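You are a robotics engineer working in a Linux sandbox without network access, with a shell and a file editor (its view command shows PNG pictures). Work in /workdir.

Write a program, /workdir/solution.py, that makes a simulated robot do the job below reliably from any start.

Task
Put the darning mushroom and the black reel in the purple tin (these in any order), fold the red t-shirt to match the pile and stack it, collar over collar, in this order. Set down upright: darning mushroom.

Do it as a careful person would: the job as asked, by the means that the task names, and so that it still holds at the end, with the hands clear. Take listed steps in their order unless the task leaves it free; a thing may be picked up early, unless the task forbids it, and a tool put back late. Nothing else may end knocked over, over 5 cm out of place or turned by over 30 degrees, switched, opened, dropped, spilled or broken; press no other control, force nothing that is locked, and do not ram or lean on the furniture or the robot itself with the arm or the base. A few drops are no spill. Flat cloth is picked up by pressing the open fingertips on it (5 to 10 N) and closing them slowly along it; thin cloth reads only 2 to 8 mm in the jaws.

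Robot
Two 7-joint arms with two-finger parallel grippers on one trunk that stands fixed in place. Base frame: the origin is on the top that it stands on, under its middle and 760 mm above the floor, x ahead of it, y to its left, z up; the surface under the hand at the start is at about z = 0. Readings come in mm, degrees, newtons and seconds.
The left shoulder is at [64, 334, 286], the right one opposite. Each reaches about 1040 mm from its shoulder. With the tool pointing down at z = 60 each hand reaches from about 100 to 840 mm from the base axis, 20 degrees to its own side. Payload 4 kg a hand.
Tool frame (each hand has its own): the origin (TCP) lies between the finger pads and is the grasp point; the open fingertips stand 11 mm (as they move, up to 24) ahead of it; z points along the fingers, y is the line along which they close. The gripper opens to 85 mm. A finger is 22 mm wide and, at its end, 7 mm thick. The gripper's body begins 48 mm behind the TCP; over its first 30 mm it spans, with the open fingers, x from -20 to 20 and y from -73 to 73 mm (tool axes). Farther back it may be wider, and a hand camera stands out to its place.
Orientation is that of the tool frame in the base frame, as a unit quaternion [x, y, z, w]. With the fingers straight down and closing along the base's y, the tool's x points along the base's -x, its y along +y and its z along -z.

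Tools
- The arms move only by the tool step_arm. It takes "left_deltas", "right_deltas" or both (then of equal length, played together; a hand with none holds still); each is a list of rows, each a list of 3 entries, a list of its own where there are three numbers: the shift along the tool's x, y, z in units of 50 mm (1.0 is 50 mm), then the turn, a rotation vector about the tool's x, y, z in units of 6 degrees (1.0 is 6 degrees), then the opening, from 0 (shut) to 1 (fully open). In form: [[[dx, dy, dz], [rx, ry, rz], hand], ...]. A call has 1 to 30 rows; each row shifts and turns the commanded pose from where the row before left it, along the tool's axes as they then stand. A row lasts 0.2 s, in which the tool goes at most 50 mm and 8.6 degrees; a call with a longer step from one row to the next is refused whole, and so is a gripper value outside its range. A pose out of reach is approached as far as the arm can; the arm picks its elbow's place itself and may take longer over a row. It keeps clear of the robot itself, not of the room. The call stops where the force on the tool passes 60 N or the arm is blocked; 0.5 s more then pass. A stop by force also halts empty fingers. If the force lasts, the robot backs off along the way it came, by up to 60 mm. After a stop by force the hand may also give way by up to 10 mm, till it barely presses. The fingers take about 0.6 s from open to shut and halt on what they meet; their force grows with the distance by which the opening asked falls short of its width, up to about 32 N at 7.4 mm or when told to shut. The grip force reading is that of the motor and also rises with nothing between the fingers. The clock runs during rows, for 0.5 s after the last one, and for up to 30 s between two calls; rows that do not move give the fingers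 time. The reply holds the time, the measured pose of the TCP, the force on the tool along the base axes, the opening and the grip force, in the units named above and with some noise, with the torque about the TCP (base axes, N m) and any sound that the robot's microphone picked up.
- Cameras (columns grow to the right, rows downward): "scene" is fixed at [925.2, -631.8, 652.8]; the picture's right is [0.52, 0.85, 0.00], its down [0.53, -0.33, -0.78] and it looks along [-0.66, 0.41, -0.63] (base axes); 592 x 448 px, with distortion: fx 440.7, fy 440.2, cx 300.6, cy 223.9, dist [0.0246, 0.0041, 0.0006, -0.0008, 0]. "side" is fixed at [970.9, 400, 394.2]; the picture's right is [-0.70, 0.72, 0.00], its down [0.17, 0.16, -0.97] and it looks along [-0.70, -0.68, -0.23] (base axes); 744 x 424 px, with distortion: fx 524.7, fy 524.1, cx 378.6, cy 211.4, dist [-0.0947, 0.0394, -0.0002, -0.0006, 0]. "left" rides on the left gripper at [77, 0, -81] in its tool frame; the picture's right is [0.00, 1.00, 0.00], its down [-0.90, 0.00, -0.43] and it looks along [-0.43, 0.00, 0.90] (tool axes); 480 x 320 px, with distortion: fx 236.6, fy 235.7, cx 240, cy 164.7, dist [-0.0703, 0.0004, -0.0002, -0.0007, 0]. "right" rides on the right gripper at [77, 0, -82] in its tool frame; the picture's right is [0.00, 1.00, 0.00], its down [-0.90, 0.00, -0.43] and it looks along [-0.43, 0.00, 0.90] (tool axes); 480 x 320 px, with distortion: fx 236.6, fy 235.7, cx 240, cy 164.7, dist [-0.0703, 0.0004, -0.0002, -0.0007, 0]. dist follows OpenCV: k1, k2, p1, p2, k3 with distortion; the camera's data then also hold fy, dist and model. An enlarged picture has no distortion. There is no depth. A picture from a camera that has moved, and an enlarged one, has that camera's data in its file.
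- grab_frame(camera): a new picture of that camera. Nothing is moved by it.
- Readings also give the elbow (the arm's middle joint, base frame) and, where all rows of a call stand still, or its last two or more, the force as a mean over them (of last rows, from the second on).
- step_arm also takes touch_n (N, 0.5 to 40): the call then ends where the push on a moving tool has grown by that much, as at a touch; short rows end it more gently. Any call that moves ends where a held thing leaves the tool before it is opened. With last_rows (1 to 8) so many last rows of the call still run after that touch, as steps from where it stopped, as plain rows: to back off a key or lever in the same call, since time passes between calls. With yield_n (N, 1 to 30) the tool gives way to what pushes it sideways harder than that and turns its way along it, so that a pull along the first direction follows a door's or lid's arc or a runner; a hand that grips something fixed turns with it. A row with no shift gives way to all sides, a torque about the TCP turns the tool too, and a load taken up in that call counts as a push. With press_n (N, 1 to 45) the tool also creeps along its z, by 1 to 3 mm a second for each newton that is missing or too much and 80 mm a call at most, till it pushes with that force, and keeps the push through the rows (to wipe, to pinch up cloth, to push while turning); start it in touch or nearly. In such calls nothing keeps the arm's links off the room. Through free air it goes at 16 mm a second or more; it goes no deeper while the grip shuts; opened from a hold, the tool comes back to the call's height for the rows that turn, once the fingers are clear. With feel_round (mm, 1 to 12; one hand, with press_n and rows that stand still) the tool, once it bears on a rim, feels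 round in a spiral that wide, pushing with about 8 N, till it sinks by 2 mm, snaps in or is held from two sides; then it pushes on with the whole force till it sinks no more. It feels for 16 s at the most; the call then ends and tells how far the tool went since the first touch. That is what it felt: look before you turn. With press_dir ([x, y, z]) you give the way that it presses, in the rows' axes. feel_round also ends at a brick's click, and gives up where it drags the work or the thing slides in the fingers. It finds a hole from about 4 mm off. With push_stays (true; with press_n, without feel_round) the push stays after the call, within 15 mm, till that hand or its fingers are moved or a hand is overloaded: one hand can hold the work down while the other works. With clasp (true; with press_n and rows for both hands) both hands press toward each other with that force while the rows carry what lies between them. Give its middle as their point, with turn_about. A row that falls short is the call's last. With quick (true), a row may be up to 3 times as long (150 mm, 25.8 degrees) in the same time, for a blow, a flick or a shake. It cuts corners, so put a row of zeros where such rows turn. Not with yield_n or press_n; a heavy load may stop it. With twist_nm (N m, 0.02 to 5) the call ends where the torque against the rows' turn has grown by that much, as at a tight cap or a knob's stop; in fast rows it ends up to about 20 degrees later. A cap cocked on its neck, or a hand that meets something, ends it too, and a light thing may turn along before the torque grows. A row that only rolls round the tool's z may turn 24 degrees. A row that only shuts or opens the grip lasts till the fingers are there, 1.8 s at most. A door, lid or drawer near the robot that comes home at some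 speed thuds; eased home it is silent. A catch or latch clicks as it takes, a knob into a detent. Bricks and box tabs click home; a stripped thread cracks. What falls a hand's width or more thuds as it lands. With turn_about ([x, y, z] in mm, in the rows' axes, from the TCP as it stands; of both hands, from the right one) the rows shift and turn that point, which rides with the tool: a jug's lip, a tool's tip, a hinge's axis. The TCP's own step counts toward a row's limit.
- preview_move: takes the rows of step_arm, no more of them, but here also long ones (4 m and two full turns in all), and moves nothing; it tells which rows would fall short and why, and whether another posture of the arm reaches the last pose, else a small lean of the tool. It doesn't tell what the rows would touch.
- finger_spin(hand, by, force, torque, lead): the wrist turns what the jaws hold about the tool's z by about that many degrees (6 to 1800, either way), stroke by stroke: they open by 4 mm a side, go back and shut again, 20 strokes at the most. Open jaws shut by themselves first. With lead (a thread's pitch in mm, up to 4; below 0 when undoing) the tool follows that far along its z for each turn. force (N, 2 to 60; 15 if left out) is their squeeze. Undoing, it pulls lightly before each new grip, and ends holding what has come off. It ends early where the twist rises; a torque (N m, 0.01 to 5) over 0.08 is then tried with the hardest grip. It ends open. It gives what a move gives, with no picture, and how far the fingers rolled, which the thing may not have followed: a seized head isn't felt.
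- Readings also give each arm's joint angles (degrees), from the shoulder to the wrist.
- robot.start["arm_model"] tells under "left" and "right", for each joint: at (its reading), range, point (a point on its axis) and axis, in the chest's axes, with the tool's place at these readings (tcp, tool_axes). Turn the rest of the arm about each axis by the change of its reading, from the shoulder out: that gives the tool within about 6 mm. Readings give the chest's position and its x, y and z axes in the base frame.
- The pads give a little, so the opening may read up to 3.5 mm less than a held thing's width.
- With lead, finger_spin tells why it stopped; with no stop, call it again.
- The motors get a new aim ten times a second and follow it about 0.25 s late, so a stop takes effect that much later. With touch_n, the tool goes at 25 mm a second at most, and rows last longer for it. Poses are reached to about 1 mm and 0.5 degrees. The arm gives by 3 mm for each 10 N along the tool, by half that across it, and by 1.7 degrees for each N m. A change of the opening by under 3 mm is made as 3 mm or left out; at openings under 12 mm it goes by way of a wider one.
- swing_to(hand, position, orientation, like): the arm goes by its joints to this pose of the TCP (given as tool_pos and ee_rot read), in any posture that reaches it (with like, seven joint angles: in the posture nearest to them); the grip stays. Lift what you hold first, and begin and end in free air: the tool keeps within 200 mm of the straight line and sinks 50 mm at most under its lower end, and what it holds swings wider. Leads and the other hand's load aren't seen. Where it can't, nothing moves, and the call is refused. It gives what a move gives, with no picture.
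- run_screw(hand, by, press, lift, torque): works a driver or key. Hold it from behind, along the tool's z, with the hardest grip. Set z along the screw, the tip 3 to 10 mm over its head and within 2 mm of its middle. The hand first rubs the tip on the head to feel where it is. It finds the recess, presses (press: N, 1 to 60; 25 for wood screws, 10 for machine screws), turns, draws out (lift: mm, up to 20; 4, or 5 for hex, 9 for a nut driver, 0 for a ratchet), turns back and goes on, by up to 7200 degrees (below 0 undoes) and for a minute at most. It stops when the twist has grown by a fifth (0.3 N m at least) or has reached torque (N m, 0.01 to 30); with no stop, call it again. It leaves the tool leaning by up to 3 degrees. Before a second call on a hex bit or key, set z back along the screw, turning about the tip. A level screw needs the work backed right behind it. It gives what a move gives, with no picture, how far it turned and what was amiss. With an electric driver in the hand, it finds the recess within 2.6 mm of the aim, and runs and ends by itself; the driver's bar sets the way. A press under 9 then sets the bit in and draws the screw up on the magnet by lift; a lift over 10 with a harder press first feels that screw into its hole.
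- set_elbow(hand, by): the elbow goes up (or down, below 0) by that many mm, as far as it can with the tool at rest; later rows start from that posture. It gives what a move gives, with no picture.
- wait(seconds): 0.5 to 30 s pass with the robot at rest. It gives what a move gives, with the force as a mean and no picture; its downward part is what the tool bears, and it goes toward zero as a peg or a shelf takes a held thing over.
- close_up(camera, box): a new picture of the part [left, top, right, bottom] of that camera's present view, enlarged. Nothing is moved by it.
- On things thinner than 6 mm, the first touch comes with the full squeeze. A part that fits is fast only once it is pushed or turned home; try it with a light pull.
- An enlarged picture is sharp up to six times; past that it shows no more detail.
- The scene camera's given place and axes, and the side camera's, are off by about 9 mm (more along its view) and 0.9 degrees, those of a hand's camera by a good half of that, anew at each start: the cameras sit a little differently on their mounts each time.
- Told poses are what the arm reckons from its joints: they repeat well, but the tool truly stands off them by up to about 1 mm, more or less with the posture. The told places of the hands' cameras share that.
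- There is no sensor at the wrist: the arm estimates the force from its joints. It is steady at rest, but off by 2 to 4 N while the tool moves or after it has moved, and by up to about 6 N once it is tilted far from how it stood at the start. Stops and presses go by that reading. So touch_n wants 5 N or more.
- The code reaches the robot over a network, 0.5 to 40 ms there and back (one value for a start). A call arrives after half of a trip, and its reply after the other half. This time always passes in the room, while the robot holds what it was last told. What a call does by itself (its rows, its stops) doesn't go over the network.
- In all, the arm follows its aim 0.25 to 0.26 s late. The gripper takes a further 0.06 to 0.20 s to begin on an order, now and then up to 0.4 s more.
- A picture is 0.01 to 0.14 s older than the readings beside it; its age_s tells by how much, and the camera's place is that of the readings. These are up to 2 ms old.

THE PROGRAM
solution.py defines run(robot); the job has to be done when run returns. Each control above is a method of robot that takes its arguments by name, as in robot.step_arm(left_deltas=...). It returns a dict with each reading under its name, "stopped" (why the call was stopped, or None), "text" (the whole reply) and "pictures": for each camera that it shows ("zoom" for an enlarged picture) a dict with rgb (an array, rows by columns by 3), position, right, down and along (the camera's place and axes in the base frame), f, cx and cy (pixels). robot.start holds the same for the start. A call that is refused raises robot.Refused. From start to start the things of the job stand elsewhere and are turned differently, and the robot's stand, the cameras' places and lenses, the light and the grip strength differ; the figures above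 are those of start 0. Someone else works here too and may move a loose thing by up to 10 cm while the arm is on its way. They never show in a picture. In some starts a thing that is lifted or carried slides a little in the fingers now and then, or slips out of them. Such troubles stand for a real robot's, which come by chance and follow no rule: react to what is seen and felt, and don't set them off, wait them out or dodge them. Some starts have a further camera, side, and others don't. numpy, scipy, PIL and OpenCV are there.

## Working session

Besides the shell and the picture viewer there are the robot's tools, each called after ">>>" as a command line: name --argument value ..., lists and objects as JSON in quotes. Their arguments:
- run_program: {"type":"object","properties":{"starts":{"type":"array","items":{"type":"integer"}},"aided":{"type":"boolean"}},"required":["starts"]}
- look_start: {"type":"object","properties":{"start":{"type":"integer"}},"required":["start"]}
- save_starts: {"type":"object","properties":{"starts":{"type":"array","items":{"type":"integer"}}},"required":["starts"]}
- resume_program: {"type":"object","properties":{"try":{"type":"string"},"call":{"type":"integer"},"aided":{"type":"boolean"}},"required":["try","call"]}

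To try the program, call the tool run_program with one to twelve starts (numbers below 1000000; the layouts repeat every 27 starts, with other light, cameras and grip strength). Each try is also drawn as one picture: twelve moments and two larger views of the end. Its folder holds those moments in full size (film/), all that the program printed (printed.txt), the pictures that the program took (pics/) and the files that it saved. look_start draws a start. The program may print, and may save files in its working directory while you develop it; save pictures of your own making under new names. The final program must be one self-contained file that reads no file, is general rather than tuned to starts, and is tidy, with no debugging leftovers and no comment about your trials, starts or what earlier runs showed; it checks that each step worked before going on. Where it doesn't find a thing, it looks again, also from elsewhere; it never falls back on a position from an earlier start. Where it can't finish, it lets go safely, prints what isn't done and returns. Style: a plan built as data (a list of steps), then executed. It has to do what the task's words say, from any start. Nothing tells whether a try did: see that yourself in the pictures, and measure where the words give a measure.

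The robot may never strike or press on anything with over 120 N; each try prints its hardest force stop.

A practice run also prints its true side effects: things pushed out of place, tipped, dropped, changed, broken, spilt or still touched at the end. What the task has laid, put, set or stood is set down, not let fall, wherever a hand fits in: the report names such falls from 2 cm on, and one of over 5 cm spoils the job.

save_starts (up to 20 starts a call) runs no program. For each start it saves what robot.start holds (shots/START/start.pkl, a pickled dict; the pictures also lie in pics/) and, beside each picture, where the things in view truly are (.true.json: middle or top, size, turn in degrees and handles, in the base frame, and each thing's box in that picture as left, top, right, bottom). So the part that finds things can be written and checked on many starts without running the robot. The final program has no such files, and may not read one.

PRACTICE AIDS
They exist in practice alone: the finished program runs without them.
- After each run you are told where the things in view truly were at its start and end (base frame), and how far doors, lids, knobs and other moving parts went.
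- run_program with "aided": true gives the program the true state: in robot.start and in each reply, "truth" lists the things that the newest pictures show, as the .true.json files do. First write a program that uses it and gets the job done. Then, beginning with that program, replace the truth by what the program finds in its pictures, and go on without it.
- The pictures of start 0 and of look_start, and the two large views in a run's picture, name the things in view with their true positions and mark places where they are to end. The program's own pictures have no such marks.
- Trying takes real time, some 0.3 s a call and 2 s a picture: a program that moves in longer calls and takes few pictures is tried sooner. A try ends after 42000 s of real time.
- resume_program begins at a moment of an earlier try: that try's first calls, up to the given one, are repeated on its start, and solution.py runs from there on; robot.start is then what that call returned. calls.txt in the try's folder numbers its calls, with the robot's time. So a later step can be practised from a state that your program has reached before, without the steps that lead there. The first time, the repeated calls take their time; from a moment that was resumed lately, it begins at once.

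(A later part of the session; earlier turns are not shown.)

View /workdir/view/a.png

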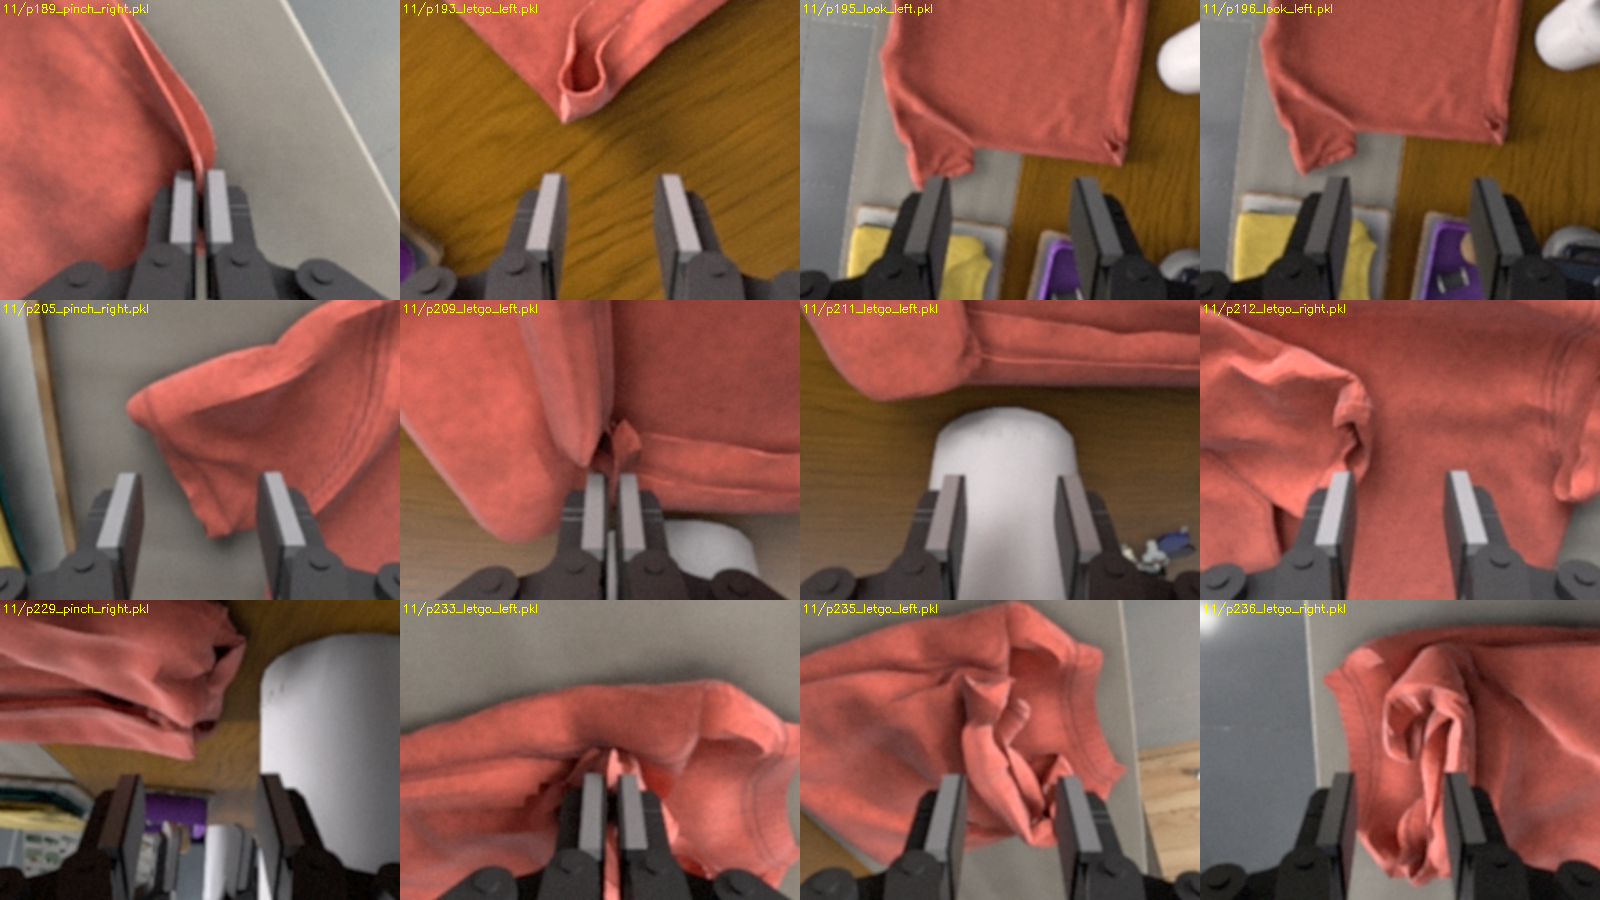

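```bash
cd /workdir && ls && wc -l src/* dev/*.py && cat build.sh && cat src/a_base.py src/b_arms.py
```

```text
__pycache__
build.sh
dev
mock
pics
runs
shots
solution.py
src
start0
view
   117 src/a_base.py
   360 src/b_arms.py
   270 src/c_sight.py
   150 src/d_shirt.py
   226 src/e_tin.py
    66 src/f_desk.py
   268 src/g_cloth.py
   254 src/h_spread.py
   146 src/i_fold.py
    76 src/j_job.py
    24 dev/S.py
    26 dev/classes.py
    26 dev/common.py
    14 dev/e1.py
    30 dev/e2.py
   109 dev/e3.py
    33 dev/e4.py
     4 dev/ed.py
    10 dev/elb.py
   124 dev/hooks.py
    31 dev/kin.py
    89 dev/lib0.py
    93 dev/lib1.py
    28 dev/looks.py
   171 dev/mock.py
    34 dev/mock0.py
    14 dev/mont.py
    11 dev/o.py
    29 dev/pinches.py
    30 dev/see.py
    21 dev/sheet.py
    23 dev/short.py
     8 dev/t.py
    33 dev/t_col.py
    18 dev/t_map.py
    32 dev/t_place.py
    15 dev/t_rec.py
    23 dev/t_see.py
    22 dev/tl.py
    19 dev/top.py
  3077 total
#!/bin/sh
# usage: build.sh [extra dev files]; with no argument builds the plain program
cd /workdir; cat src/*.py "$@" > solution.py
"""Put the darning mushroom and the black reel in the purple tin, then fold the red t-shirt onto the pile.

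Lengths are in mm and angles in degrees, in the robot's base frame. A hand's pose is the vector
(x, y, z, yaw, tilt_x, tilt_y, opening): the place of its shut fingertips, the heading of its camera
side, and the lean of its fingers from straight down.
"""
import itertools
import re
from contextlib import suppress
from dataclasses import dataclass, replace

import cv2
import numpy as np
from scipy import ndimage, optimize
from scipy.spatial.transform import Rotation

HANDS = ("left", "right")
YAW, TILT, GAP = 3, slice(4, 6), 6
OPEN = 85.0


class Trouble(Exception):
    """A step did not go as planned."""


class Shortfall(Trouble):
    """An arm did not get to where it was sent."""


class Untidy(Trouble):
    """The shirt does not lie as a step needs it or should have left it."""


# ---------------------------------------------------------------- geometry

def wrap(angle, period=360):
    return (angle + period / 2) % period - period / 2


def norm(v):
    return np.linalg.norm(v, axis=-1)


def unit(v):
    v = np.asarray(v, float)
    return v / np.maximum(norm(v), 1e-9)[..., None]


def dot(a, b):
    return np.sum(a * b, axis=-1)


def heading(v):
    return np.degrees(np.arctan2(v[..., 1], v[..., 0]))


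def toward(angle):
    return np.stack([np.cos(np.radians(angle)), np.sin(np.radians(angle))], -1)


def left_of(v):
    return np.stack([-v[..., 1], v[..., 0]], -1)


def over(value, scale):
    """A penalty that is zero up to 0 and reaches one at the scale."""
    return (np.maximum(value, 0) / scale) ** 2


@dataclass
class Frame:
    """A place and a direction on the table; origin and axis may also be arrays of many."""
    origin: np.ndarray
    axis: np.ndarray

    def at(self, along, across=0.0):
        return self.origin + along * self.axis + across * left_of(self.axis)

    def turned(self, vector):
        return vector[0] * self.axis + vector[1] * left_of(self.axis)

    def local(self, points):
        offset = points - self.origin
        return np.stack([dot(offset, self.axis), dot(offset, left_of(self.axis))], -1)


class Sheet:
    """A square raster on a level plane, with rows along x and columns along y."""

    def __init__(self, centre, half, step):
        self.corner, self.step = np.asarray(centre[:2], float) - half, step
        ticks = np.arange(0, 2 * half + step, step)
        self.points = self.corner + np.stack(np.meshgrid(ticks, ticks, indexing="ij"), -1)

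    def read(self, image, points):
        index = np.rint((points - self.corner) / self.step).astype(int).clip(0, len(image) - 1)
        return image[index[..., 0], index[..., 1]]

    def fill(self, polygon):
        image = np.zeros(self.points.shape[:2], np.uint8)
        corners = (np.asarray(polygon) - self.corner)[:, ::-1] / self.step
        return cv2.fillPoly(image, [np.rint(corners * 16).astype(np.int32)], 1, shift=4) > 0

    def distance(self, mask):
        """Distance from the mask, negative inside it."""
        def depth(m):
            return cv2.distanceTransform(m.astype(np.uint8), cv2.DIST_L2, 5).clip(0, 1e4)
        return (depth(~mask) - depth(mask) + np.where(mask, 0.5, -0.5)) * self.step

    def outline(self, mask):
        contours = cv2.findContours(mask.astype(np.uint8), cv2.RETR_EXTERNAL, cv2.CHAIN_APPROX_NONE)[0]
        return self.corner + self.step * max(contours, key=len)[:, 0, ::-1]

    def area(self, mask):
        return mask.sum() * self.step ** 2


# ---------------------------------------------------------------- the arms

UPPER_ARM, FOREARM, WRIST_TO_TCP, FINGERTIP = 421.0, 314.0, 310.0, 24.0
HAND_BALLS = np.array([
    (0, 0, 5, 16), (0, 0, -28, 26), (0, 42, -60, 28), (0, -42, -60, 28), (0, 0, -100, 42), (80, 0, -92, 25),
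    (-50, 0, -112, 20), (56, 26, -152, 26), (56, -26, -152, 26), (0, 0, -155, 46), (0, 0, -210, 46),
    (0, 0, -260, 50), (0, 0, -310, 58)], float)
FOREARM_BALLS = np.array([(0.22, 52), (0.48, 58), (0.74, 68), (1.0, 80)])
UPPER_BALLS = np.array([(0.0, 60), (0.27, 60), (0.52, 66), (0.76, 72)])
RADII = np.r_[HAND_BALLS[:, 3], FOREARM_BALLS[:, 1], UPPER_BALLS[:, 1]]
TILT_CHANGES = np.array([t for t in itertools.product(np.arange(-77.0, 78, 7), repeat=2) if np.hypot(*t) < 80])
FEASIBLE, TRANSIT_HEIGHT, CLUTTER_HEIGHT = 6.0, 180.0, 70.0


def other_hand(hand):
    return HANDS[hand == "left"]


def tool_axes(yaw, tilts):
    tilts = np.atleast_2d(tilts)
    lean = Rotation.from_rotvec(np.c_[tilts[:, 1], -tilts[:, 0], np.zeros(len(tilts))], degrees=True)
    c, s = toward(yaw)
    return lean.as_matrix() @ np.array([[c, s, 0], [s, -c, 0], [0, 0, -1]])


def axes_of(pose):
    return tool_axes(pose[YAW], pose[TILT])[0]


def tcp_of(pose):
    return pose[:3] - FINGERTIP * axes_of(pose)[:, 2]


def finger_length(gap):
    """How far the fingertips stand ahead of the TCP at this opening."""
    return FINGERTIP - 57 * (1 - np.sqrt(1 - ((gap / 2 - 5) / 57) ** 2))


def moved(pose, by=(0.0, 0.0), up=0.0, gap=None):
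    return np.r_[pose[:2] + by, pose[2] + up, pose[3:6], pose[GAP] if gap is None else gap]


@dataclass
class Aim:
    """Where a hand has to be; the planner picks a tilt near the liked one, out of `tilts` if these are given."""
    point: np.ndarray
    yaw: float
    gap: float = 0.0
    liked: tuple = (0.0, 0.0)
    tilts: np.ndarray = None
    extra: np.ndarray = 0.0

    def pose(self, tilts, index):
        return np.r_[self.point if self.point.ndim == 1 else self.point[index], self.yaw, tilts[index], self.gap]


class Planner:
    """Rates and chooses hand poses by the reach of the arms and by the room around them."""

    def __init__(self, start):
        self.shoulder = {}
        for hand in HANDS:
            joints = np.array(start["arm_model"][hand]["point"]) + start["chest position"]
            self.shoulder[hand] = np.r_[joints[0, :2], joints[1, 2]]
        self.columns = [(s[:2], 50.0, s[2] + 50) for s in self.shoulder.values()]
        self.columns += [(np.zeros(2), 60.0, 135.0), (np.zeros(2), 25.0, 1500.0)]
        self.heights = lambda points: CLUTTER_HEIGHT
        self.radii, self.levels = np.arange(10.0, 1300, 10), np.arange(0.0, 601, 50)
        radial = np.c_[np.arange(-45.0, 71, 5), np.zeros(24)]
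        spots = np.stack(np.meshgrid(self.radii, [0.0], self.levels, indexing="ij"), -1)[:, 0, :, None]
        strain = self.posture(np.r_[0, 0, self.shoulder["left"][2]], spots, tool_axes(0, radial), 0)[0]
        self.reach_table = (strain + (radial[:, 0] / 50) ** 2).min(-1)

    @staticmethod
    def posture(shoulder, point, axes, yaw):
        """Strain, elbow and wrist of an arm that holds its elbow up."""
        fingers = axes[..., 2]
        wrist = point - (FINGERTIP + WRIST_TO_TCP) * fingers
        span = wrist - shoulder
        length, radius = norm(span), norm(span[..., :2])
        out = unit(span * [1, 1, 0])
        reach = length.clip(120, UPPER_ARM + FOREARM - 1)
        rise = np.arctan2(span[..., 2], radius) + np.arccos(
            (UPPER_ARM ** 2 + reach ** 2 - FOREARM ** 2) / (2 * UPPER_ARM * reach))
        elbow = shoulder + UPPER_ARM * (np.cos(rise)[..., None] * out + np.sin(rise)[..., None] * [0, 0, 1])
        forearm = unit(wrist - elbow)
        hinge = unit(np.cross(forearm, fingers))
        bend = np.degrees(np.arccos(dot(forearm, fingers).clip(-1, 1)))
        swing = np.degrees(np.arccos(dot(hinge, np.cross([0, 0, 1], out)).clip(-1, 1)))
        roll = np.degrees(np.arctan2(dot(axes[..., 0], hinge), dot(axes[..., 0], np.cross(fingers, hinge))))
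        turn = yaw - heading(span)
        roll = np.abs(turn + wrap(roll - turn))
        strain = (over(length - 680, 22) + over(length - 716, 4) + over(305 - length, 25) + over(200 - radius, 80)
                  + over(bend - 100, 8) + over(30 - bend, 12) + over(swing - 50, 25) + over(roll - 140, 13))
        return strain, elbow, wrist

    def joints(self, hand, pose):
        """Rough joint angles of the posture in which the planner expects an arm to hold this pose."""
        shoulder, axes, sign = self.shoulder[hand], axes_of(pose), -1 if hand == "left" else 1
        _, elbow, wrist = self.posture(shoulder, pose[:3], axes, pose[YAW])
        links = unit([(0, 0, 1), elbow - shoulder, wrist - elbow, axes[:, 2]])
        lift, elbow_bend, wrist_bend = np.degrees(np.arccos(dot(links[1:], links[:-1])))
        plane, lift = heading(wrist - shoulder), lift * np.sign((elbow - shoulder)[:2] @ (wrist - shoulder)[:2])
        return [sign * plane, lift, 0, elbow_bend, 0, wrist_bend, sign * np.clip(pose[YAW] - plane, -170, 170)]

    def reach(self, hand, points, z):
        """A quick rating of many places for one hand, whose arm has to pass the pole and the other arm's foot."""
        shoulder, column = self.shoulder[hand][:2], self.reach_table[:, np.abs(self.levels - z).argmin()]
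        span = points - shoulder
        nearest = shoulder + span * (dot(-shoulder, span) / dot(span, span)).clip(0, 1)[..., None]
        return (np.interp(norm(span), self.radii, column) + over(125 - norm(nearest), 25)
                + over(260 - norm(points - self.shoulder[other_hand(hand)][:2]), 50))

    def reach_of_either(self, points):
        return np.minimum(*(self.reach(hand, points, 0) for hand in HANDS))

    def reach_of_both(self, left, right, z=0):
        """A quick rating of many pairs of places, which also keeps the arms from crossing."""
        from_left, from_right = (unit((left + right) / 2 - self.shoulder[hand][:2]) for hand in HANDS)
        crossing = np.abs(wrap(heading(left - right) - heading(from_right - from_left)))
        return self.reach("left", left, z) + self.reach("right", right, z) + over(crossing - 35, 28)

    def bearing(self, hand, point):
        return heading(np.asarray(point)[:2] - self.shoulder[hand][:2])

    def options(self, hand, aim):
        """Tilts for an aim, with the balls that make up the arm and the cost of each."""
        tilts = aim.liked + TILT_CHANGES if aim.tilts is None else np.atleast_2d(aim.tilts)
        axes, shoulder = tool_axes(aim.yaw, tilts), self.shoulder[hand]
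        cost, elbow, wrist = self.posture(shoulder, aim.point, axes, aim.yaw)
        balls = np.concatenate([
            aim.point[..., None, :] + (HAND_BALLS[:, :3] - [0, 0, FINGERTIP]) @ axes.transpose(0, 2, 1),
            wrist[:, None] + FOREARM_BALLS[:, :1] * (elbow - wrist)[:, None],
            shoulder + UPPER_BALLS[:, :1] * (elbow - shoulder)[:, None]], 1)
        for centre, radius, top in self.columns:
            part = slice(-len(UPPER_BALLS) if np.allclose(centre, shoulder[:2]) else None)
            room = np.hypot((norm(balls[:, part, :2] - centre) - radius).clip(0), (balls[:, part, 2] - top).clip(0))
            cost = cost + over(30 - (room - RADII[part]).min(1), 10)
        part = slice(2, len(HAND_BALLS) + 2)
        cost = cost + over(10 - (balls[:, part, 2] - RADII[part] - self.heights(balls[:, part, :2])).min(1), 6)
        return tilts, balls, cost + aim.extra + (norm(tilts - aim.liked) / 50) ** 2 + over(norm(tilts) - 78, 3)

    @staticmethod
    def clash(balls, others, margin=42):
        squares = dot(balls, balls)[..., None] + dot(others, others) - 2 * balls @ others.T
        room = np.sqrt(squares.clip(0)) - RADII[:, None] - RADII
        return over(margin - room.min((1, 2)), margin / 3.2)

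    def balls(self, hand, pose):
        return self.options(hand, Aim(pose[:3], pose[YAW], tilts=pose[TILT]))[1][0]

    def fit(self, aims, standing=None):
        """Poses for the aimed hands and their cost, with any other hand standing where it is."""
        options = {hand: self.options(hand, aim) for hand, aim in aims.items()}
        pick = {hand: option[2].argmin() for hand, option in options.items()}
        balls = {hand: self.balls(hand, pose) for hand, pose in (standing or {}).items() if hand not in aims}
        balls.update({hand: options[hand][1][pick[hand]] for hand in aims})
        clash = self.clash(balls["left"][None], balls["right"])[0] if len(balls) == 2 else 0.0
        for weight in (0.03, 0.2, 1.0) if clash > 0.05 else ():
            for hand, (_, shapes, cost) in options.items():
                clashes = self.clash(shapes, balls[other_hand(hand)])
                pick[hand] = (cost + weight * clashes).argmin()
                balls[hand], clash = shapes[pick[hand]], clashes[pick[hand]]
        poses = {hand: aim.pose(options[hand][0], pick[hand]) for hand, aim in aims.items()}
        return poses, clash + sum(options[hand][2][pick[hand]] for hand in aims)

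    def raised(self, hand, pose):
        """The pose lifted into free air."""
        if pose[2] >= TRANSIT_HEIGHT:
            return pose
        return self.fit({hand: Aim(np.r_[pose[:2], TRANSIT_HEIGHT], pose[YAW], pose[GAP], pose[TILT])})[0][hand]

    def ease(self, start, waypoints):
        """The way with poses put in whose tilts keep the arms in reach and apart."""
        way = []
        for end in waypoints:
            change = {hand: pose - start[hand] for hand, pose in end.items()}
            count = 2 + int(max(max(norm(d[:3]) / 110, abs(d[YAW]) / 45) for d in change.values()))
            for share in np.arange(1, count) / count:
                midway = {hand: start[hand] + share * d for hand, d in change.items()}
                way.append(self.fit({h: Aim(p[:3], p[YAW], p[GAP], p[TILT]) for h, p in midway.items()}, start)[0])
            way.append(end)
            start = {**start, **end}
        return way

    def rests(self, hand, gap):
        """Raised poses ahead of a hand's own shoulder."""
        return [self.fit({hand: Aim(np.r_[self.shoulder[hand][:2] + radius * toward(angle), 420], angle, gap)})[0][hand]
                for angle in np.arange(-45.0, 46, 15) for radius in (380, 500)]

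    def aside(self, hand, pose, others, sight=None):
        """The nearest pose that keeps a hand from the other arm's poses and from a camera's lines of sight."""
        poses = [self.raised(hand, pose)] + self.rests(hand, pose[GAP])
        balls = np.array([self.balls(hand, rest) for rest in poses])
        cost = norm(np.array(poses)[:, :3] - pose[:3]) / 500
        cost += 4 * np.max([self.clash(balls, self.balls(other_hand(hand), other), 80) for other in others], 0)
        if sight is not None:
            room = norm(balls[:, :, None] - sight) - RADII[:, None]
            cost += over(35 - room.min((1, 2)), 20)
        return poses[cost.argmin()]

    def routes(self, start, goal):
        """Lists of (hand, pose) that take the hands to the goal one at a time, those with most room first."""
        def crowding(legs):
            poses, worst = dict(start), 0.0
            for hand, pose in legs:
                other = self.balls(other_hand(hand), poses[other_hand(hand)])
                sweep = np.array([self.balls(hand, midway) for midway in np.linspace(poses[hand], pose, 6)[1:]])
                worst, poses[hand] = max(worst, self.clash(sweep, other).max()), pose
            return worst + 2 * len(legs)

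        routes = [[(hand, goal[hand]) for hand in order] for order in itertools.permutations(goal)]
        for hand in goal:
            other = other_hand(hand)
            rests = self.rests(other, start[other][GAP])
            rest = self.aside(other, rests[len(rests) // 2], [start[hand], goal[hand]])
            routes.append([(other, rest), (hand, goal[hand]), (other, goal.get(other, start[other]))])
        return sorted(routes, key=crowding)


class Arms:
    """Moves the hands through poses and tells when they do not get there."""

    def __init__(self, robot, planner):
        self.robot, self.planner, self.reply = robot, planner, robot.start
        self.pose = {}
        self.accept_measured()

    def measured(self, hand, near_yaw=None):
        axes = Rotation.from_quat(self.reply[hand + "_ee_rot"]).as_matrix()
        point = self.reply[hand + "_tool_pos"] + FINGERTIP * axes[:, 2]
        tilt = unit(axes[:2, 2]) * np.degrees(np.arccos(np.clip(-axes[2, 2], -1, 1)))
        yaw = -heading(axes[:, 0] @ tool_axes(0, tilt)[0])
        near_yaw = self.planner.bearing(hand, point) if near_yaw is None else near_yaw
        return np.r_[point, near_yaw + wrap(yaw - near_yaw), tilt, self.gap(hand)]

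    def accept_measured(self):
        for hand in HANDS:
            old = self.pose.get(hand)
            pose = self.measured(hand, None if old is None else old[YAW])
            self.pose[hand] = pose if old is None else moved(pose, gap=old[GAP])

    def gap(self, hand):
        return float(self.reply[hand + "_finger_gap"])

    def force(self, hand):
        return np.array(self.reply[hand + "_ft_force"], float)

    def now(self, hand):
        return moved(self.measured(hand, self.pose[hand][YAW]), gap=self.pose[hand][GAP])

    def commanded(self, hand):
        """The pose last sent, or the measured one if the hand is farther off than its load explains."""
        shift, turn = self.row(self.pose[hand], self.now(hand))
        astray = max(norm(shift), 1.5 * norm(turn)) > 2.5 + 0.4 * norm(self.force(hand))
        return self.now(hand) if astray else self.pose[hand]

    @staticmethod
    def row(before, after):
        axes = axes_of(before)
        return ((tcp_of(after) - tcp_of(before)) @ axes,
                Rotation.from_matrix(axes.T @ axes_of(after)).as_rotvec(degrees=True))

    def travel(self, goal, later=(), sight=None):
        """Goes through free air; a hand with no goal makes room for this and the later poses of the other."""
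        if len(goal) == 1:
            (hand, pose), = goal.items()
            idle = other_hand(hand)
            rest = self.planner.aside(idle, self.pose[idle], [pose] + [poses[hand] for poses in later], sight)
            goal = goal if np.allclose(rest, self.pose[idle]) else {**goal, idle: rest}
        low = {hand: self.planner.raised(hand, self.pose[hand]) for hand in HANDS if self.pose[hand][2] < 140}
        if low:
            with suppress(Shortfall):
                self.move(low)
        for legs in self.planner.routes(self.pose, {hand: self.planner.raised(hand, goal[hand]) for hand in goal}):
            if all(self.swing(hand, pose) for hand, pose in legs):
                break
        else:
            raise Shortfall("there is no free way for the arms")
        if not all(np.allclose(pose, self.pose[hand]) for hand, pose in goal.items()):
            self.move(goal)

    def swing(self, hand, pose):
        """Takes a hand to a pose by its joints; tells whether the arm found a way."""
        try:
            self.reply = self.robot.swing_to(
                hand=hand, position=tcp_of(pose).tolist(), like=list(map(float, self.planner.joints(hand, pose))),
                orientation=Rotation.from_matrix(axes_of(pose)).as_quat().tolist())
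        except self.robot.Refused:
            return False
        self.pose[hand] = moved(pose, gap=self.pose[hand][GAP])
        if self.reply["stopped"]:
            self.accept_measured()
            raise Trouble(self.reply["stopped"])
        return True

    def can_follow(self, waypoints):
        """Whether the arms, as they now stand, would get through these waypoints with a slight shortfall at most."""
        track = [waypoints[k] for k in np.unique(np.linspace(0, len(waypoints) - 1, 30).round().astype(int))]
        try:
            text = self.robot.preview_move(**self.deltas(track, limited=False))["text"]
        except self.robot.Refused:
            return True
        shortfalls = re.findall(r"row ([\d, ]+)\(.*?short by ([\d.]+) mm and ([\d.]+) degrees", text)
        return all(rows.count(",") < 3 and float(mm) < 12 and float(degrees) < 10 for rows, mm, degrees in shortfalls)

    def carry(self, waypoints, step=40.0):
        self.move(*self.planner.ease(self.pose, waypoints), step=step)

    def come_down(self, poses):
        """Lowers the hands slowly to these poses, or till they bear on something."""
        if not self.move(poses, step=5, touch_n=10) and len(poses) > 1:
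            for hand in [hand for hand in poses if self.force(hand)[2] < 6]:
                self.move({hand: poses[hand]}, step=5, touch_n=10)

    def shift(self, hands, by=(0.0, 0.0), up=0.0, gap=None, **options):
        return self.move({hand: moved(self.pose[hand], by, up, gap) for hand in hands}, **options)

    def rows(self, start, end, step, least):
        """Poses from start to end, so close together that each is one row."""
        count = least
        while True:
            leg = [{h: start[h] + (end[h] - start[h]) * k / count for h in start} for k in range(count + 1)]
            steps = [self.row(a[h], b[h]) for a, b in zip(leg, leg[1:]) for h in start]
            excess = max(max(norm(shift) / step, norm(turn) / 8.2) for shift, turn in steps)
            if excess <= 1:
                return leg[1:]
            count = max(count + 1, int(count * excess))

    def move(self, *waypoints, step=46.0, rows=1, **options):
        """Runs through waypoints ({hand: pose}); returns False if a touch that was asked for ended it."""
        hands = [hand for hand in HANDS if any(hand in waypoint for waypoint in waypoints)]
        track = [{hand: self.pose[hand] for hand in hands}]
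        for waypoint in waypoints:
            track += self.rows(track[-1], {**track[-1], **waypoint}, step, rows)
        for part in np.array_split(np.array(track[1:]), -(-(len(track) - 1) // 30)):
            self.reply = self.robot.step_arm(**self.deltas(part), **options)
            self.pose.update(part[-1])
            if self.reply["stopped"]:
                self.accept_measured()
                if "touch_n" in options:
                    return False
                raise Trouble(self.reply["stopped"])
            if max(norm(self.now(hand)[:3] - self.pose[hand][:3]) for hand in hands) > 25:
                self.accept_measured()
                raise Shortfall("a hand did not reach its pose")
        return True

    def deltas(self, track, limited=True):
        """The rows of a call that leads through these poses."""
        deltas = {}
        for hand in track[0]:
            poses = [self.commanded(hand)] + [poses[hand] for poses in track]
            deltas[hand + "_deltas"] = [
                [list(shift / max(50.0, limited * norm(shift) * 1.004)),
                 list(turn / max(6.0, limited * norm(turn) / 1.425)), float(np.clip(after[GAP] / OPEN, 0, 1))]
                for (shift, turn), after in zip(map(self.row, poses, poses[1:]), poses[1:])]
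        return deltas
```

```bash
cd /workdir && cat src/c_sight.py src/d_shirt.py
```

```text
# ---------------------------------------------------------------- sight

class View:
    """A picture with its camera; `hidden` marks the pixels that the robot itself covers."""

    def __init__(self, picture, gains=1.0):
        self.rgb = (picture["rgb"] * gains).astype(np.float32)
        self.position = np.array(picture["position"], float)
        self.axes = np.array([picture[name] for name in ("right", "down", "along")], float)
        self.focal = np.array([picture["f"], picture.get("fy", picture["f"])], float)
        self.centre = np.array([picture["cx"], picture["cy"]], float)
        self.lens = np.array(picture.get("dist") if picture.get("dist") is not None else np.zeros(5), float)
        self.hidden = np.zeros(self.rgb.shape[:2], np.uint8)

    def project(self, points):
        """Pixels of points, far outside the picture for those that the lens does not see."""
        local = (points - self.position) @ self.axes.T
        depth = np.maximum(local[..., 2], 1.0)
        x, y = local[..., 0] / depth, local[..., 1] / depth
        square = np.minimum(x * x + y * y, 2.5)
        k1, k2, p1, p2, k3 = self.lens
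        scale = 1 + square * (k1 + square * (k2 + square * k3))
        bent = np.stack([x * scale + 2 * p1 * x * y + p2 * (square + 2 * x * x),
                         y * scale + p1 * (square + 2 * y * y) + 2 * p2 * x * y], -1)
        return (bent * self.focal + self.centre).clip(-4000, 4000)

    def hide_balls(self, balls, radii):
        height, width = self.hidden.shape
        pixels = np.stack(np.meshgrid(np.arange(1.5, width, 4), np.arange(1.5, height, 4)), -1)
        matrix = np.array([[self.focal[0], 0, self.centre[0]], [0, self.focal[1], self.centre[1]], [0, 0, 1]])
        flat = cv2.undistortPoints(pixels.reshape(-1, 1, 2), matrix, self.lens)[:, 0]
        offsets = balls - self.position
        along = (unit(np.c_[flat, np.ones(len(flat))] @ self.axes) @ offsets.T).clip(0)
        covered = (dot(offsets, offsets) - along ** 2 < radii ** 2).any(1).reshape(pixels.shape[:2])
        self.hidden |= cv2.resize(covered.astype(np.uint8), (width, height), interpolation=cv2.INTER_NEAREST)

    def hide_fingers(self, pose):
        half, tip = pose[GAP] / 2, finger_length(pose[GAP])
        for side in (1, -1):
            corners = np.array([(x * width, side * y, z) for x in (1, -1) for width, y, z in (
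                (14, half - 3, tip + 4), (14, half + 12, tip + 4), (15, half - 3, tip - 42),
                (17, half + 24, tip - 36), (22, 0, -52), (22, 76, -45), (22, 76, -75), (22, 0, -75))])
            pixels = self.project(tcp_of(pose) + corners @ axes_of(pose).T)
            cv2.fillConvexPoly(self.hidden, cv2.convexHull(pixels.astype(np.int32)), 1)

    def from_above(self, sheet, z):
        """The picture laid on the level z, and where that level is in sight."""
        pixels = self.project(np.dstack([sheet.points, np.full(sheet.points.shape[:2], z)])).astype(np.float32)
        seen = cv2.remap(1 - self.hidden, pixels, None, cv2.INTER_NEAREST, borderValue=0) > 0
        return cv2.remap(self.rgb, pixels, None, cv2.INTER_LINEAR, borderMode=cv2.BORDER_REPLICATE), seen


def tints(rgb):
    """Log ratios red to green and green to blue, and the brightness."""
    smooth = cv2.GaussianBlur(rgb.astype(np.float32), (0, 0), 0.8) + 3
    log = np.log(smooth)
    return log[..., 0] - log[..., 1], log[..., 1] - log[..., 2], smooth.max(-1)


def between(value, low, high):
    return (value > low) & (value < high)


def white_gains(rgb):
    """Gains for red, green and blue that make the greyish parts of a picture grey."""
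    warm, yellow, bright = tints(rgb)
    greyish = between(warm, -0.16, 0.2) & between(yellow, -0.16, 0.24) & (bright > 45)
    return np.exp([-np.median(warm[greyish]), 0, np.median(yellow[greyish])]) if greyish.any() else 1.0


def is_red(rgb):
    warm, yellow, bright = tints(rgb)
    return (warm > 0.48) & between(yellow, -0.2, 0.46) & (bright > 24)


def is_purple(rgb):
    warm, yellow, _ = tints(rgb)
    return (warm > 0.15) & (yellow < -0.45)


def is_yellow(rgb):
    warm, yellow, bright = tints(rgb)
    return between(warm, -0.02, 0.25) & between(yellow, 0.5, 1.15) & (bright > 0.55 * np.median(bright))


def is_pale_wood(rgb):
    warm, yellow, bright = tints(rgb)
    return between(warm, 0.12, 0.42) & between(yellow, 0.1, 0.46) & (bright > 25)


def table_tops(rgb):
    """Masks of the two kinds of table top: brown wood and plain grey."""
    warm, yellow, bright = tints(rgb)
    wood = between(warm, 0.26, 0.8) & (yellow > 0.62)
    return wood, between(warm, -0.1, 0.22) & between(yellow, -0.12, 0.36) & (bright > 0.45 * np.median(bright))


def largest(mask):
    labels, count = ndimage.label(mask)
    return labels == 1 + np.bincount(labels.ravel())[1:].argmax() if count else mask


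def disc(radius):
    return cv2.getStructuringElement(cv2.MORPH_ELLIPSE, (2 * int(radius) + 1,) * 2)


def opened(mask, radius):
    return cv2.morphologyEx(mask.astype(np.uint8), cv2.MORPH_OPEN, disc(radius)) > 0


def closed(mask, radius):
    return cv2.morphologyEx(mask.astype(np.uint8), cv2.MORPH_CLOSE, disc(radius)) > 0


def silhouette(views, sheet, z, colour):
    """The largest shape of that colour on the level z; each view fills in what those before it do not see."""
    mask = np.zeros(sheet.points.shape[:2], bool)
    known = mask.copy()
    for view in views:
        rgb, seen = view.from_above(sheet, z)
        mask |= colour(rgb) & seen & ~known
        known |= seen
    return ndimage.binary_fill_holes(largest(opened(mask, 1))), known


def rectangle(sheet, mask):
    """The frame of the smallest rectangle round a mask, with its axis along the longer side, and its size."""
    centre, size, angle = cv2.minAreaRect(sheet.points[mask].astype(np.float32))
    return Frame(np.array(centre), toward(angle + 90 * (size[1] > size[0]))), np.array([max(size), min(size)])


def convex_hull(points):
    return cv2.convexHull(points.astype(np.float32))[:, 0]


def corners_of(frame, length, width):
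    return np.array([frame.at(u * length / 2, v * width / 2) for u, v in ((1, 1), (-1, 1), (-1, -1), (1, -1))])


def camera_offset(views, gaps, pose):
    """How far a hand's camera sits from its told place, in tool axes, by two views of the fingers at these gaps."""
    probes = np.array([
        (11, side * (gap / 2 + across), finger_length(gap) - back, inside)
        for gap in gaps for side in (1, -1) for inside in (1, -1) for place in (1, 2.5, 4, 5.5)
        for depth in (0.6, 1.7, 3.2) for across, back in ((place, inside * depth), (7 - inside * depth, place))])
    change = np.log(views[0].rgb + 12) - np.log(views[1].rgb + 12)
    change = cv2.GaussianBlur(change - np.median(change[:150], (0, 1)), (0, 0), 0.6)
    fingers, axes = cv2.GaussianBlur((norm(change) / 0.42).clip(0, 1), (0, 0), 0.7), axes_of(pose)

    def misfit(offset):
        pixels = views[0].project(tcp_of(pose) + (probes[:, :3] - offset[..., None, :]) @ axes.T)
        return -ndimage.map_coordinates(fingers, np.moveaxis(pixels[..., ::-1], -1, 0), order=1) @ probes[:, 3]

    offsets = np.array(list(itertools.product(np.arange(-22.5, 23, 1.5), repeat=3)))
    guess = offsets[np.concatenate([misfit(part) for part in np.array_split(offsets, 31)]).argmin()]
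    fit = optimize.minimize(misfit, guess, method="Nelder-Mead",
                            options={"initial_simplex": guess + np.r_[np.zeros((1, 3)), np.eye(3)], "xatol": 0.05})
    return fit.x if -fit.fun > 0.1 * len(probes) else np.zeros(3)


class Eyes:
    """Takes pictures, and brings a hand's camera to where it sees well."""

    def __init__(self, robot, arms):
        self.robot, self.arms, self.planner = robot, arms, arms.planner
        self.fixed = [camera for camera in robot.start["pictures"] if camera not in HANDS]
        self.gains = {camera: white_gains(picture["rgb"]) for camera, picture in robot.start["pictures"].items()}
        self.offsets, self.mounts = {hand: np.zeros(3) for hand in HANDS}, {}

    def calibrate(self):
        """Finds where each hand's camera sits by watching its own fingers close."""
        views, gaps = [], []
        for gap in (OPEN, 40):
            self.arms.shift(HANDS, gap=gap, rows=2)
            self.arms.shift(HANDS, gap=gap)
            views.append({hand: self.view(hand) for hand in HANDS})
            gaps.append({hand: self.arms.gap(hand) for hand in HANDS})
        for hand in HANDS:
            view, pose = views[1][hand], self.arms.now(hand)
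            offset = camera_offset([both[hand] for both in views], [both[hand] for both in gaps], pose)
            self.offsets[hand] += offset
            self.mounts[hand] = (view.position - pose[:3]) @ axes_of(pose) + offset, view.axes @ axes_of(pose)

    def view(self, camera):
        return self.prepared(camera, self.robot.grab_frame(camera=camera)["pictures"][camera])

    def close_up(self, camera, view, points):
        """An enlarged picture of the part of a view that holds these points."""
        pixels, size = view.project(points), np.array(view.rgb.shape[1::-1])
        half = np.clip((np.ptp(pixels, axis=0) / size).max(), 1 / 6, 0.98) * size / 2
        middle = np.clip((pixels.min(0) + pixels.max(0)) / 2, half, size - half)
        box = [int(value) for value in np.r_[middle - half, middle + half]]
        return self.prepared(camera, self.robot.close_up(camera=camera, box=box)["pictures"]["zoom"])

    def prepared(self, camera, picture):
        view = View(picture, self.gains[camera])
        if camera in HANDS:
            view.position += axes_of(self.arms.now(camera)) @ self.offsets[camera]
        for hand in HANDS:
            pose, first = self.arms.now(hand), len(HAND_BALLS) * (hand == camera)
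            view.hide_balls(self.planner.balls(hand, pose)[first:], RADII[first:])
            if hand == camera:
                view.hide_fingers(moved(pose, gap=self.arms.gap(hand)))
        return view

    def vantages(self, hand, points, heights):
        """For each yaw, the cost and the pose that sees these points best."""
        (mount, lens), centre, now = self.mounts[hand], points.mean(0), self.arms.pose[hand]
        rays = np.array([np.r_[radius * toward(angle), -height] for height in heights
                         for radius in (0, 60, 130, 210, 300) for angle in np.arange(0, 360, 30 if radius else 360)])
        leans = unit(rays[:, :2]) * np.degrees(np.arctan2(norm(rays[:, :2]), -rays[:, 2]))[:, None]
        for yaw in self.planner.bearing(hand, centre) + np.arange(-105, 106, 15):
            tilts = leans + 13 * toward(yaw)
            axes = tool_axes(yaw, tilts)
            aim = Aim(centre - rays - axes @ mount, yaw, max(now[GAP], 40), tilts, tilts)
            local = (points - centre + rays[:, None]) @ axes @ lens.T
            column, row = local[..., 0] / local[..., 2], local[..., 1] / local[..., 2]
            unseen = (np.abs(column) - 0.9).clip(0) + (-row - 0.62).clip(0) + (row - 0.14).clip(0)
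            _, balls, cost = self.planner.options(hand, aim)
            cost += over(200 - norm(balls[..., :2] - self.planner.shoulder[other_hand(hand)][:2]).min(1), 50)
            cost = (cost + 80 * unseen.mean(1) + (norm(leans) / 22) ** 2
                    - rays[:, 2] / 150 + norm(aim.point - now[:3]) / 900 + abs(yaw - now[YAW]) / 200)
            yield cost.min(), hand, aim.pose(tilts, cost.argmin())

    def overlook(self, points, heights):
        """Moves the better hand over these points; gives the hand and its view."""
        _, hand, pose = min((option for hand in HANDS for option in self.vantages(hand, points, heights)),
                            key=lambda option: option[0])
        camera = pose[:3] + axes_of(pose) @ self.mounts[hand][0]
        sight = np.concatenate([points + share * (camera - points) for share in np.arange(0.2, 1, 0.1)])
        with suppress(Shortfall):
            self.arms.travel({hand: pose}, sight=sight)
        return hand, self.view(hand)

    def search(self, colour, z, area):
        """The rough place of a coloured thing of about that area, from where the cameras are or from elsewhere."""
        sheet = Sheet((400, 0), 700, 5.0)
        places = itertools.product((350, 620), (0, -330, 330))
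        for view in itertools.chain(map(self.view, self.fixed[:1] + list(HANDS)), (
                self.overlook(at_level(ring(np.array(place), 200), 0), (560,))[1] for place in places)):
            mask = silhouette([view], sheet, z, colour)[0]
            if sheet.area(mask) > 0.35 * area:
                return sheet.points[mask].mean(0)
        raise Trouble("a thing of the job is nowhere to be seen")

    def inspect(self, colour, z, area, expected, heights=(360, 440, 520, 600)):
        """The whole shape of a coloured thing from above: the hand that saw it, its view, the raster and the mask."""
        for attempt in range(4):
            centre = (expected.min(0) + expected.max(0)) / 2
            hand, view = self.overlook(at_level(expected + (30 + 15 * attempt) * unit(expected - centre), z), heights)
            sheet = Sheet(centre, 440, 2.0)
            mask, known = silhouette([view], sheet, z, colour)
            if sheet.area(mask) < 0.3 * area:
                expected = ring(self.search(colour, z, area), 150)
            elif attempt == 3 or known[ndimage.binary_dilation(mask, iterations=4)].all():
                return hand, view, sheet, mask
            else:
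                outline = sheet.outline(mask)
                expected = outline[::len(outline) // 14]
        raise Trouble("a thing of the job is nowhere to be seen")


def at_level(points, z):
    return np.c_[points, np.full(len(points), z)]


def ring(centre, radius, count=10):
    return centre + radius * toward(np.arange(count) * 360 / count)


# ---------------------------------------------------------------- the shirt

def mirrored(half):
    half = np.array(half, float)
    return np.r_[half, half[::-1] * [1, -1]]


# Landmarks of one half of the flat shirt: along it from the hem, and across from its middle.
HEM, ARMPIT, CUFF_FOOT, CUFF_TOP = (0, 158), (266, 160), (256, 200), (335, 248)
SHOULDER, NECK, NAPE = (392, 165), (440, 54), (423, 0)
PATTERN = mirrored([HEM, ARMPIT, CUFF_FOOT, CUFF_TOP, SHOULDER, NECK, (426, 28), NAPE])
TUCKED_PATTERN = mirrored([(22, 150), (266, 154), (266, 182), (355, 186), (384, 160), (434, 54), (420, 28)])
PATTERN_SHEET = Sheet((200, 0), 520, 2.0)
SHIRT_AREA = PATTERN_SHEET.area(PATTERN_SHEET.fill(PATTERN))
SHIRT_MIDDLE = np.array([230.0, 0.0])
CORNERS = {(name, side): np.array(place, float) * [1, side]
           for name, place in (("hem", HEM), ("cuff", CUFF_TOP)) for side in (1, -1)}
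CORNER_INWARD = {(name, side): unit(way) * [1, side]
                 for name, way in (("hem", (1, -1)), ("cuff", (-0.1, -1))) for side in (1, -1)}


class Lie:
    """A way for the shirt to lie: flat, or with all that is beyond a fold turned in, and its sleeves out or tucked."""

    def __init__(self, fold=None, side=1):
        sheet, self.folded = PATTERN_SHEET, fold is not None
        beyond = np.full(sheet.points.shape[:2], -np.inf)
        if self.folded:
            start, end = np.array(fold, float)
            beyond = Frame(start, unit(end - start)).local(sheet.points * [1, side])[..., 1]
        most, least = sheet.fill(PATTERN) & (beyond < 10), sheet.fill(TUCKED_PATTERN) & (beyond < -10)
        self.errors = np.maximum(sheet.distance(most), -sheet.distance(least)).clip(0, 30)
        self.middle = sheet.points[most].mean(0)
        self.corners = [corner for corner, place in CORNERS.items() if sheet.read(beyond, place) < 45]

    def misfit(self, frame, points):
        return PATTERN_SHEET.read(self.errors, frame.local(points)).mean(-1) + 0.5 * self.folded


SHOULDER_FOLDS = [((along, 200), (along, -200)) for along in (320, 350, 385)]
SLANTING_FOLDS = [((0, -150), (325, 225)), ((0, -150), (190, 160)), ((0, 165), (430, 95))]
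LIES = [Lie()] + [Lie(fold) for fold in SHOULDER_FOLDS] + [Lie(fold, side) for fold in SLANTING_FOLDS for side in (1, -1)]


@dataclass
class Tip:
    """A place on the cloth's outline; `share` is how much of the ground around it is cloth."""
    point: np.ndarray
    inward: np.ndarray
    share: float


class Cloth:
    """The shirt as seen from above."""

    def __init__(self, sheet, mask, rgb):
        self.sheet, self.mask, self.rgb = sheet, mask, rgb
        self.points = sheet.points[mask]
        self.centre = self.points.mean(0)
        self.outline = sheet.outline(mask)
        self.spread = sheet.area(mask) / SHIRT_AREA
        self.distances = sheet.distance(mask)

    def distance(self, points):
        return self.sheet.read(self.distances, points)

    def tip_at(self, point, radius=35.0):
        around = self.points[norm(self.points - point) < radius]
        return Tip(point, unit(around.mean(0) - point), len(around) * self.sheet.step ** 2 / (np.pi * radius ** 2))

    def tips(self):
        """The corners of the outline, the sharpest first."""
        around = disc(35 / self.sheet.step).astype(np.float32)
        share = self.sheet.read(cv2.filter2D(self.mask.astype(np.float32), -1, around / around.sum()), self.outline)
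        tips = []
        for index in np.argsort(share):
            if (share[index] < 0.45 or not tips) and all(norm(self.outline[index] - tip.point) > 45 for tip in tips):
                tips.append(self.tip_at(self.outline[index]))
        return tips

    def fit(self, lie):
        """The misfit and the frame with which that lie explains the outline best."""
        points = self.outline[::max(1, len(self.outline) // 140)]

        def misfit(middle, angle):
            return lie.misfit(Frame(Frame(middle[..., None, :], toward(angle)).at(*-lie.middle), toward(angle)), points)

        middles = self.centre + list(itertools.product(np.arange(-24.0, 25, 8), repeat=2))
        angles = np.arange(0.0, 360, 5)
        costs = np.array([misfit(middles, angle) for angle in angles])
        guesses = [np.r_[middles[costs[k].argmin()], angles[k]] for k in np.argsort(costs.min(1))[:2]]
        best = min((optimize.minimize(lambda p: misfit(p[:2], p[2]), guess, method="Nelder-Mead", options={
            "initial_simplex": guess + np.r_[np.zeros((1, 3)), np.diag([6.0, 6.0, 2.0])], "xatol": 0.3, "fatol": 1e-2})
            for guess in guesses), key=lambda fit: fit.fun)
        return best.fun, Frame(Frame(best.x[:2], toward(best.x[2])).at(*-lie.middle), toward(best.x[2]))

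    def recognise(self):
        """The lie that explains the outline best and its frame, or None for both."""
        fits = [(*self.fit(lie), lie) for lie in LIES] if self.spread > 0.5 else []
        misfit, frame, lie = min(fits, key=lambda fit: fit[0], default=(np.inf, None, None))
        return (lie, frame) if misfit < 9.5 else (None, None)

    def corners(self, lie, frame):
        """The tips that lie where the shirt has its corners."""
        found, tips = {}, self.tips()
        for corner in lie.corners:
            place, inward = frame.at(*CORNERS[corner]), frame.turned(CORNER_INWARD[corner])
            near = [tip for tip in tips if norm(tip.point - place) < 62 and tip.inward @ inward > 0.5]
            if near:
                found[corner] = min(near, key=lambda tip: norm(tip.point - place) + 200 * tip.share)
        return found

    def ridges(self):
        """The share of the cloth that is lighter or darker than its surroundings."""
        light, inside = np.log(self.rgb.sum(-1) + 9), (self.distances < -4).astype(np.float32)
        fine, coarse = (cv2.GaussianBlur(light * inside, (0, 0), blur)
                        / cv2.GaussianBlur(inside, (0, 0), blur).clip(1e-3) for blur in (2, 15))
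        return (np.abs(fine - coarse)[self.distances < -12] > 0.08).mean()

    def roughness(self, frame):
        """Under 1 for a shirt that lies flat and smooth in this frame."""
        errors = PATTERN_SHEET.read(LIES[0].errors, frame.local(self.outline))
        return max(errors.mean() / 2, np.percentile(errors, 96) / 13, self.ridges() / 0.24)

    def extent(self, frame):
        """The least and the greatest place that the cloth covers along and across a frame."""
        return np.percentile(frame.local(self.outline), [1, 99], axis=0)


def neckline(view, nape, z, colour):
    """How clearly a close view shows the seam of a front neckline behind this frame, which points out of the neck."""
    sheet = Sheet(nape.at(-35), 130, 1.0)
    rgb, seen = view.from_above(sheet, z)
    light = cv2.GaussianBlur(np.log(rgb.sum(-1) + 9), (0, 0), 1.1)
    inside = sheet.distance(ndimage.binary_fill_holes(closed(colour(rgb), 3)) & seen) < -22

    def shifted(image, by):
        return cv2.warpAffine(image, np.c_[np.eye(2), -by[::-1]], image.shape, borderMode=cv2.BORDER_REPLICATE)

    normals, seams = toward(heading(-nape.axis) + np.arange(-50, 51, 25)), []
    for normal in normals:
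        smooth = np.mean([shifted(light, along * left_of(normal)) for along in np.arange(-9, 10, 1.5)], 0)
        seam = np.minimum(shifted(smooth, 5 * normal), shifted(smooth, -5 * normal)) - smooth
        seams.append(ndimage.maximum_filter(seam * inside, 7))
    near = norm(sheet.points - nape.at(-50)) < 42
    arcs = ([shifted(seam, radius * (normal + nape.axis)) for seam, normal in zip(seams, normals)]
            for radius in (38, 46, 55, 66))
    return max(np.sort(arc, 0)[1][near].max() for arc in arcs)
```

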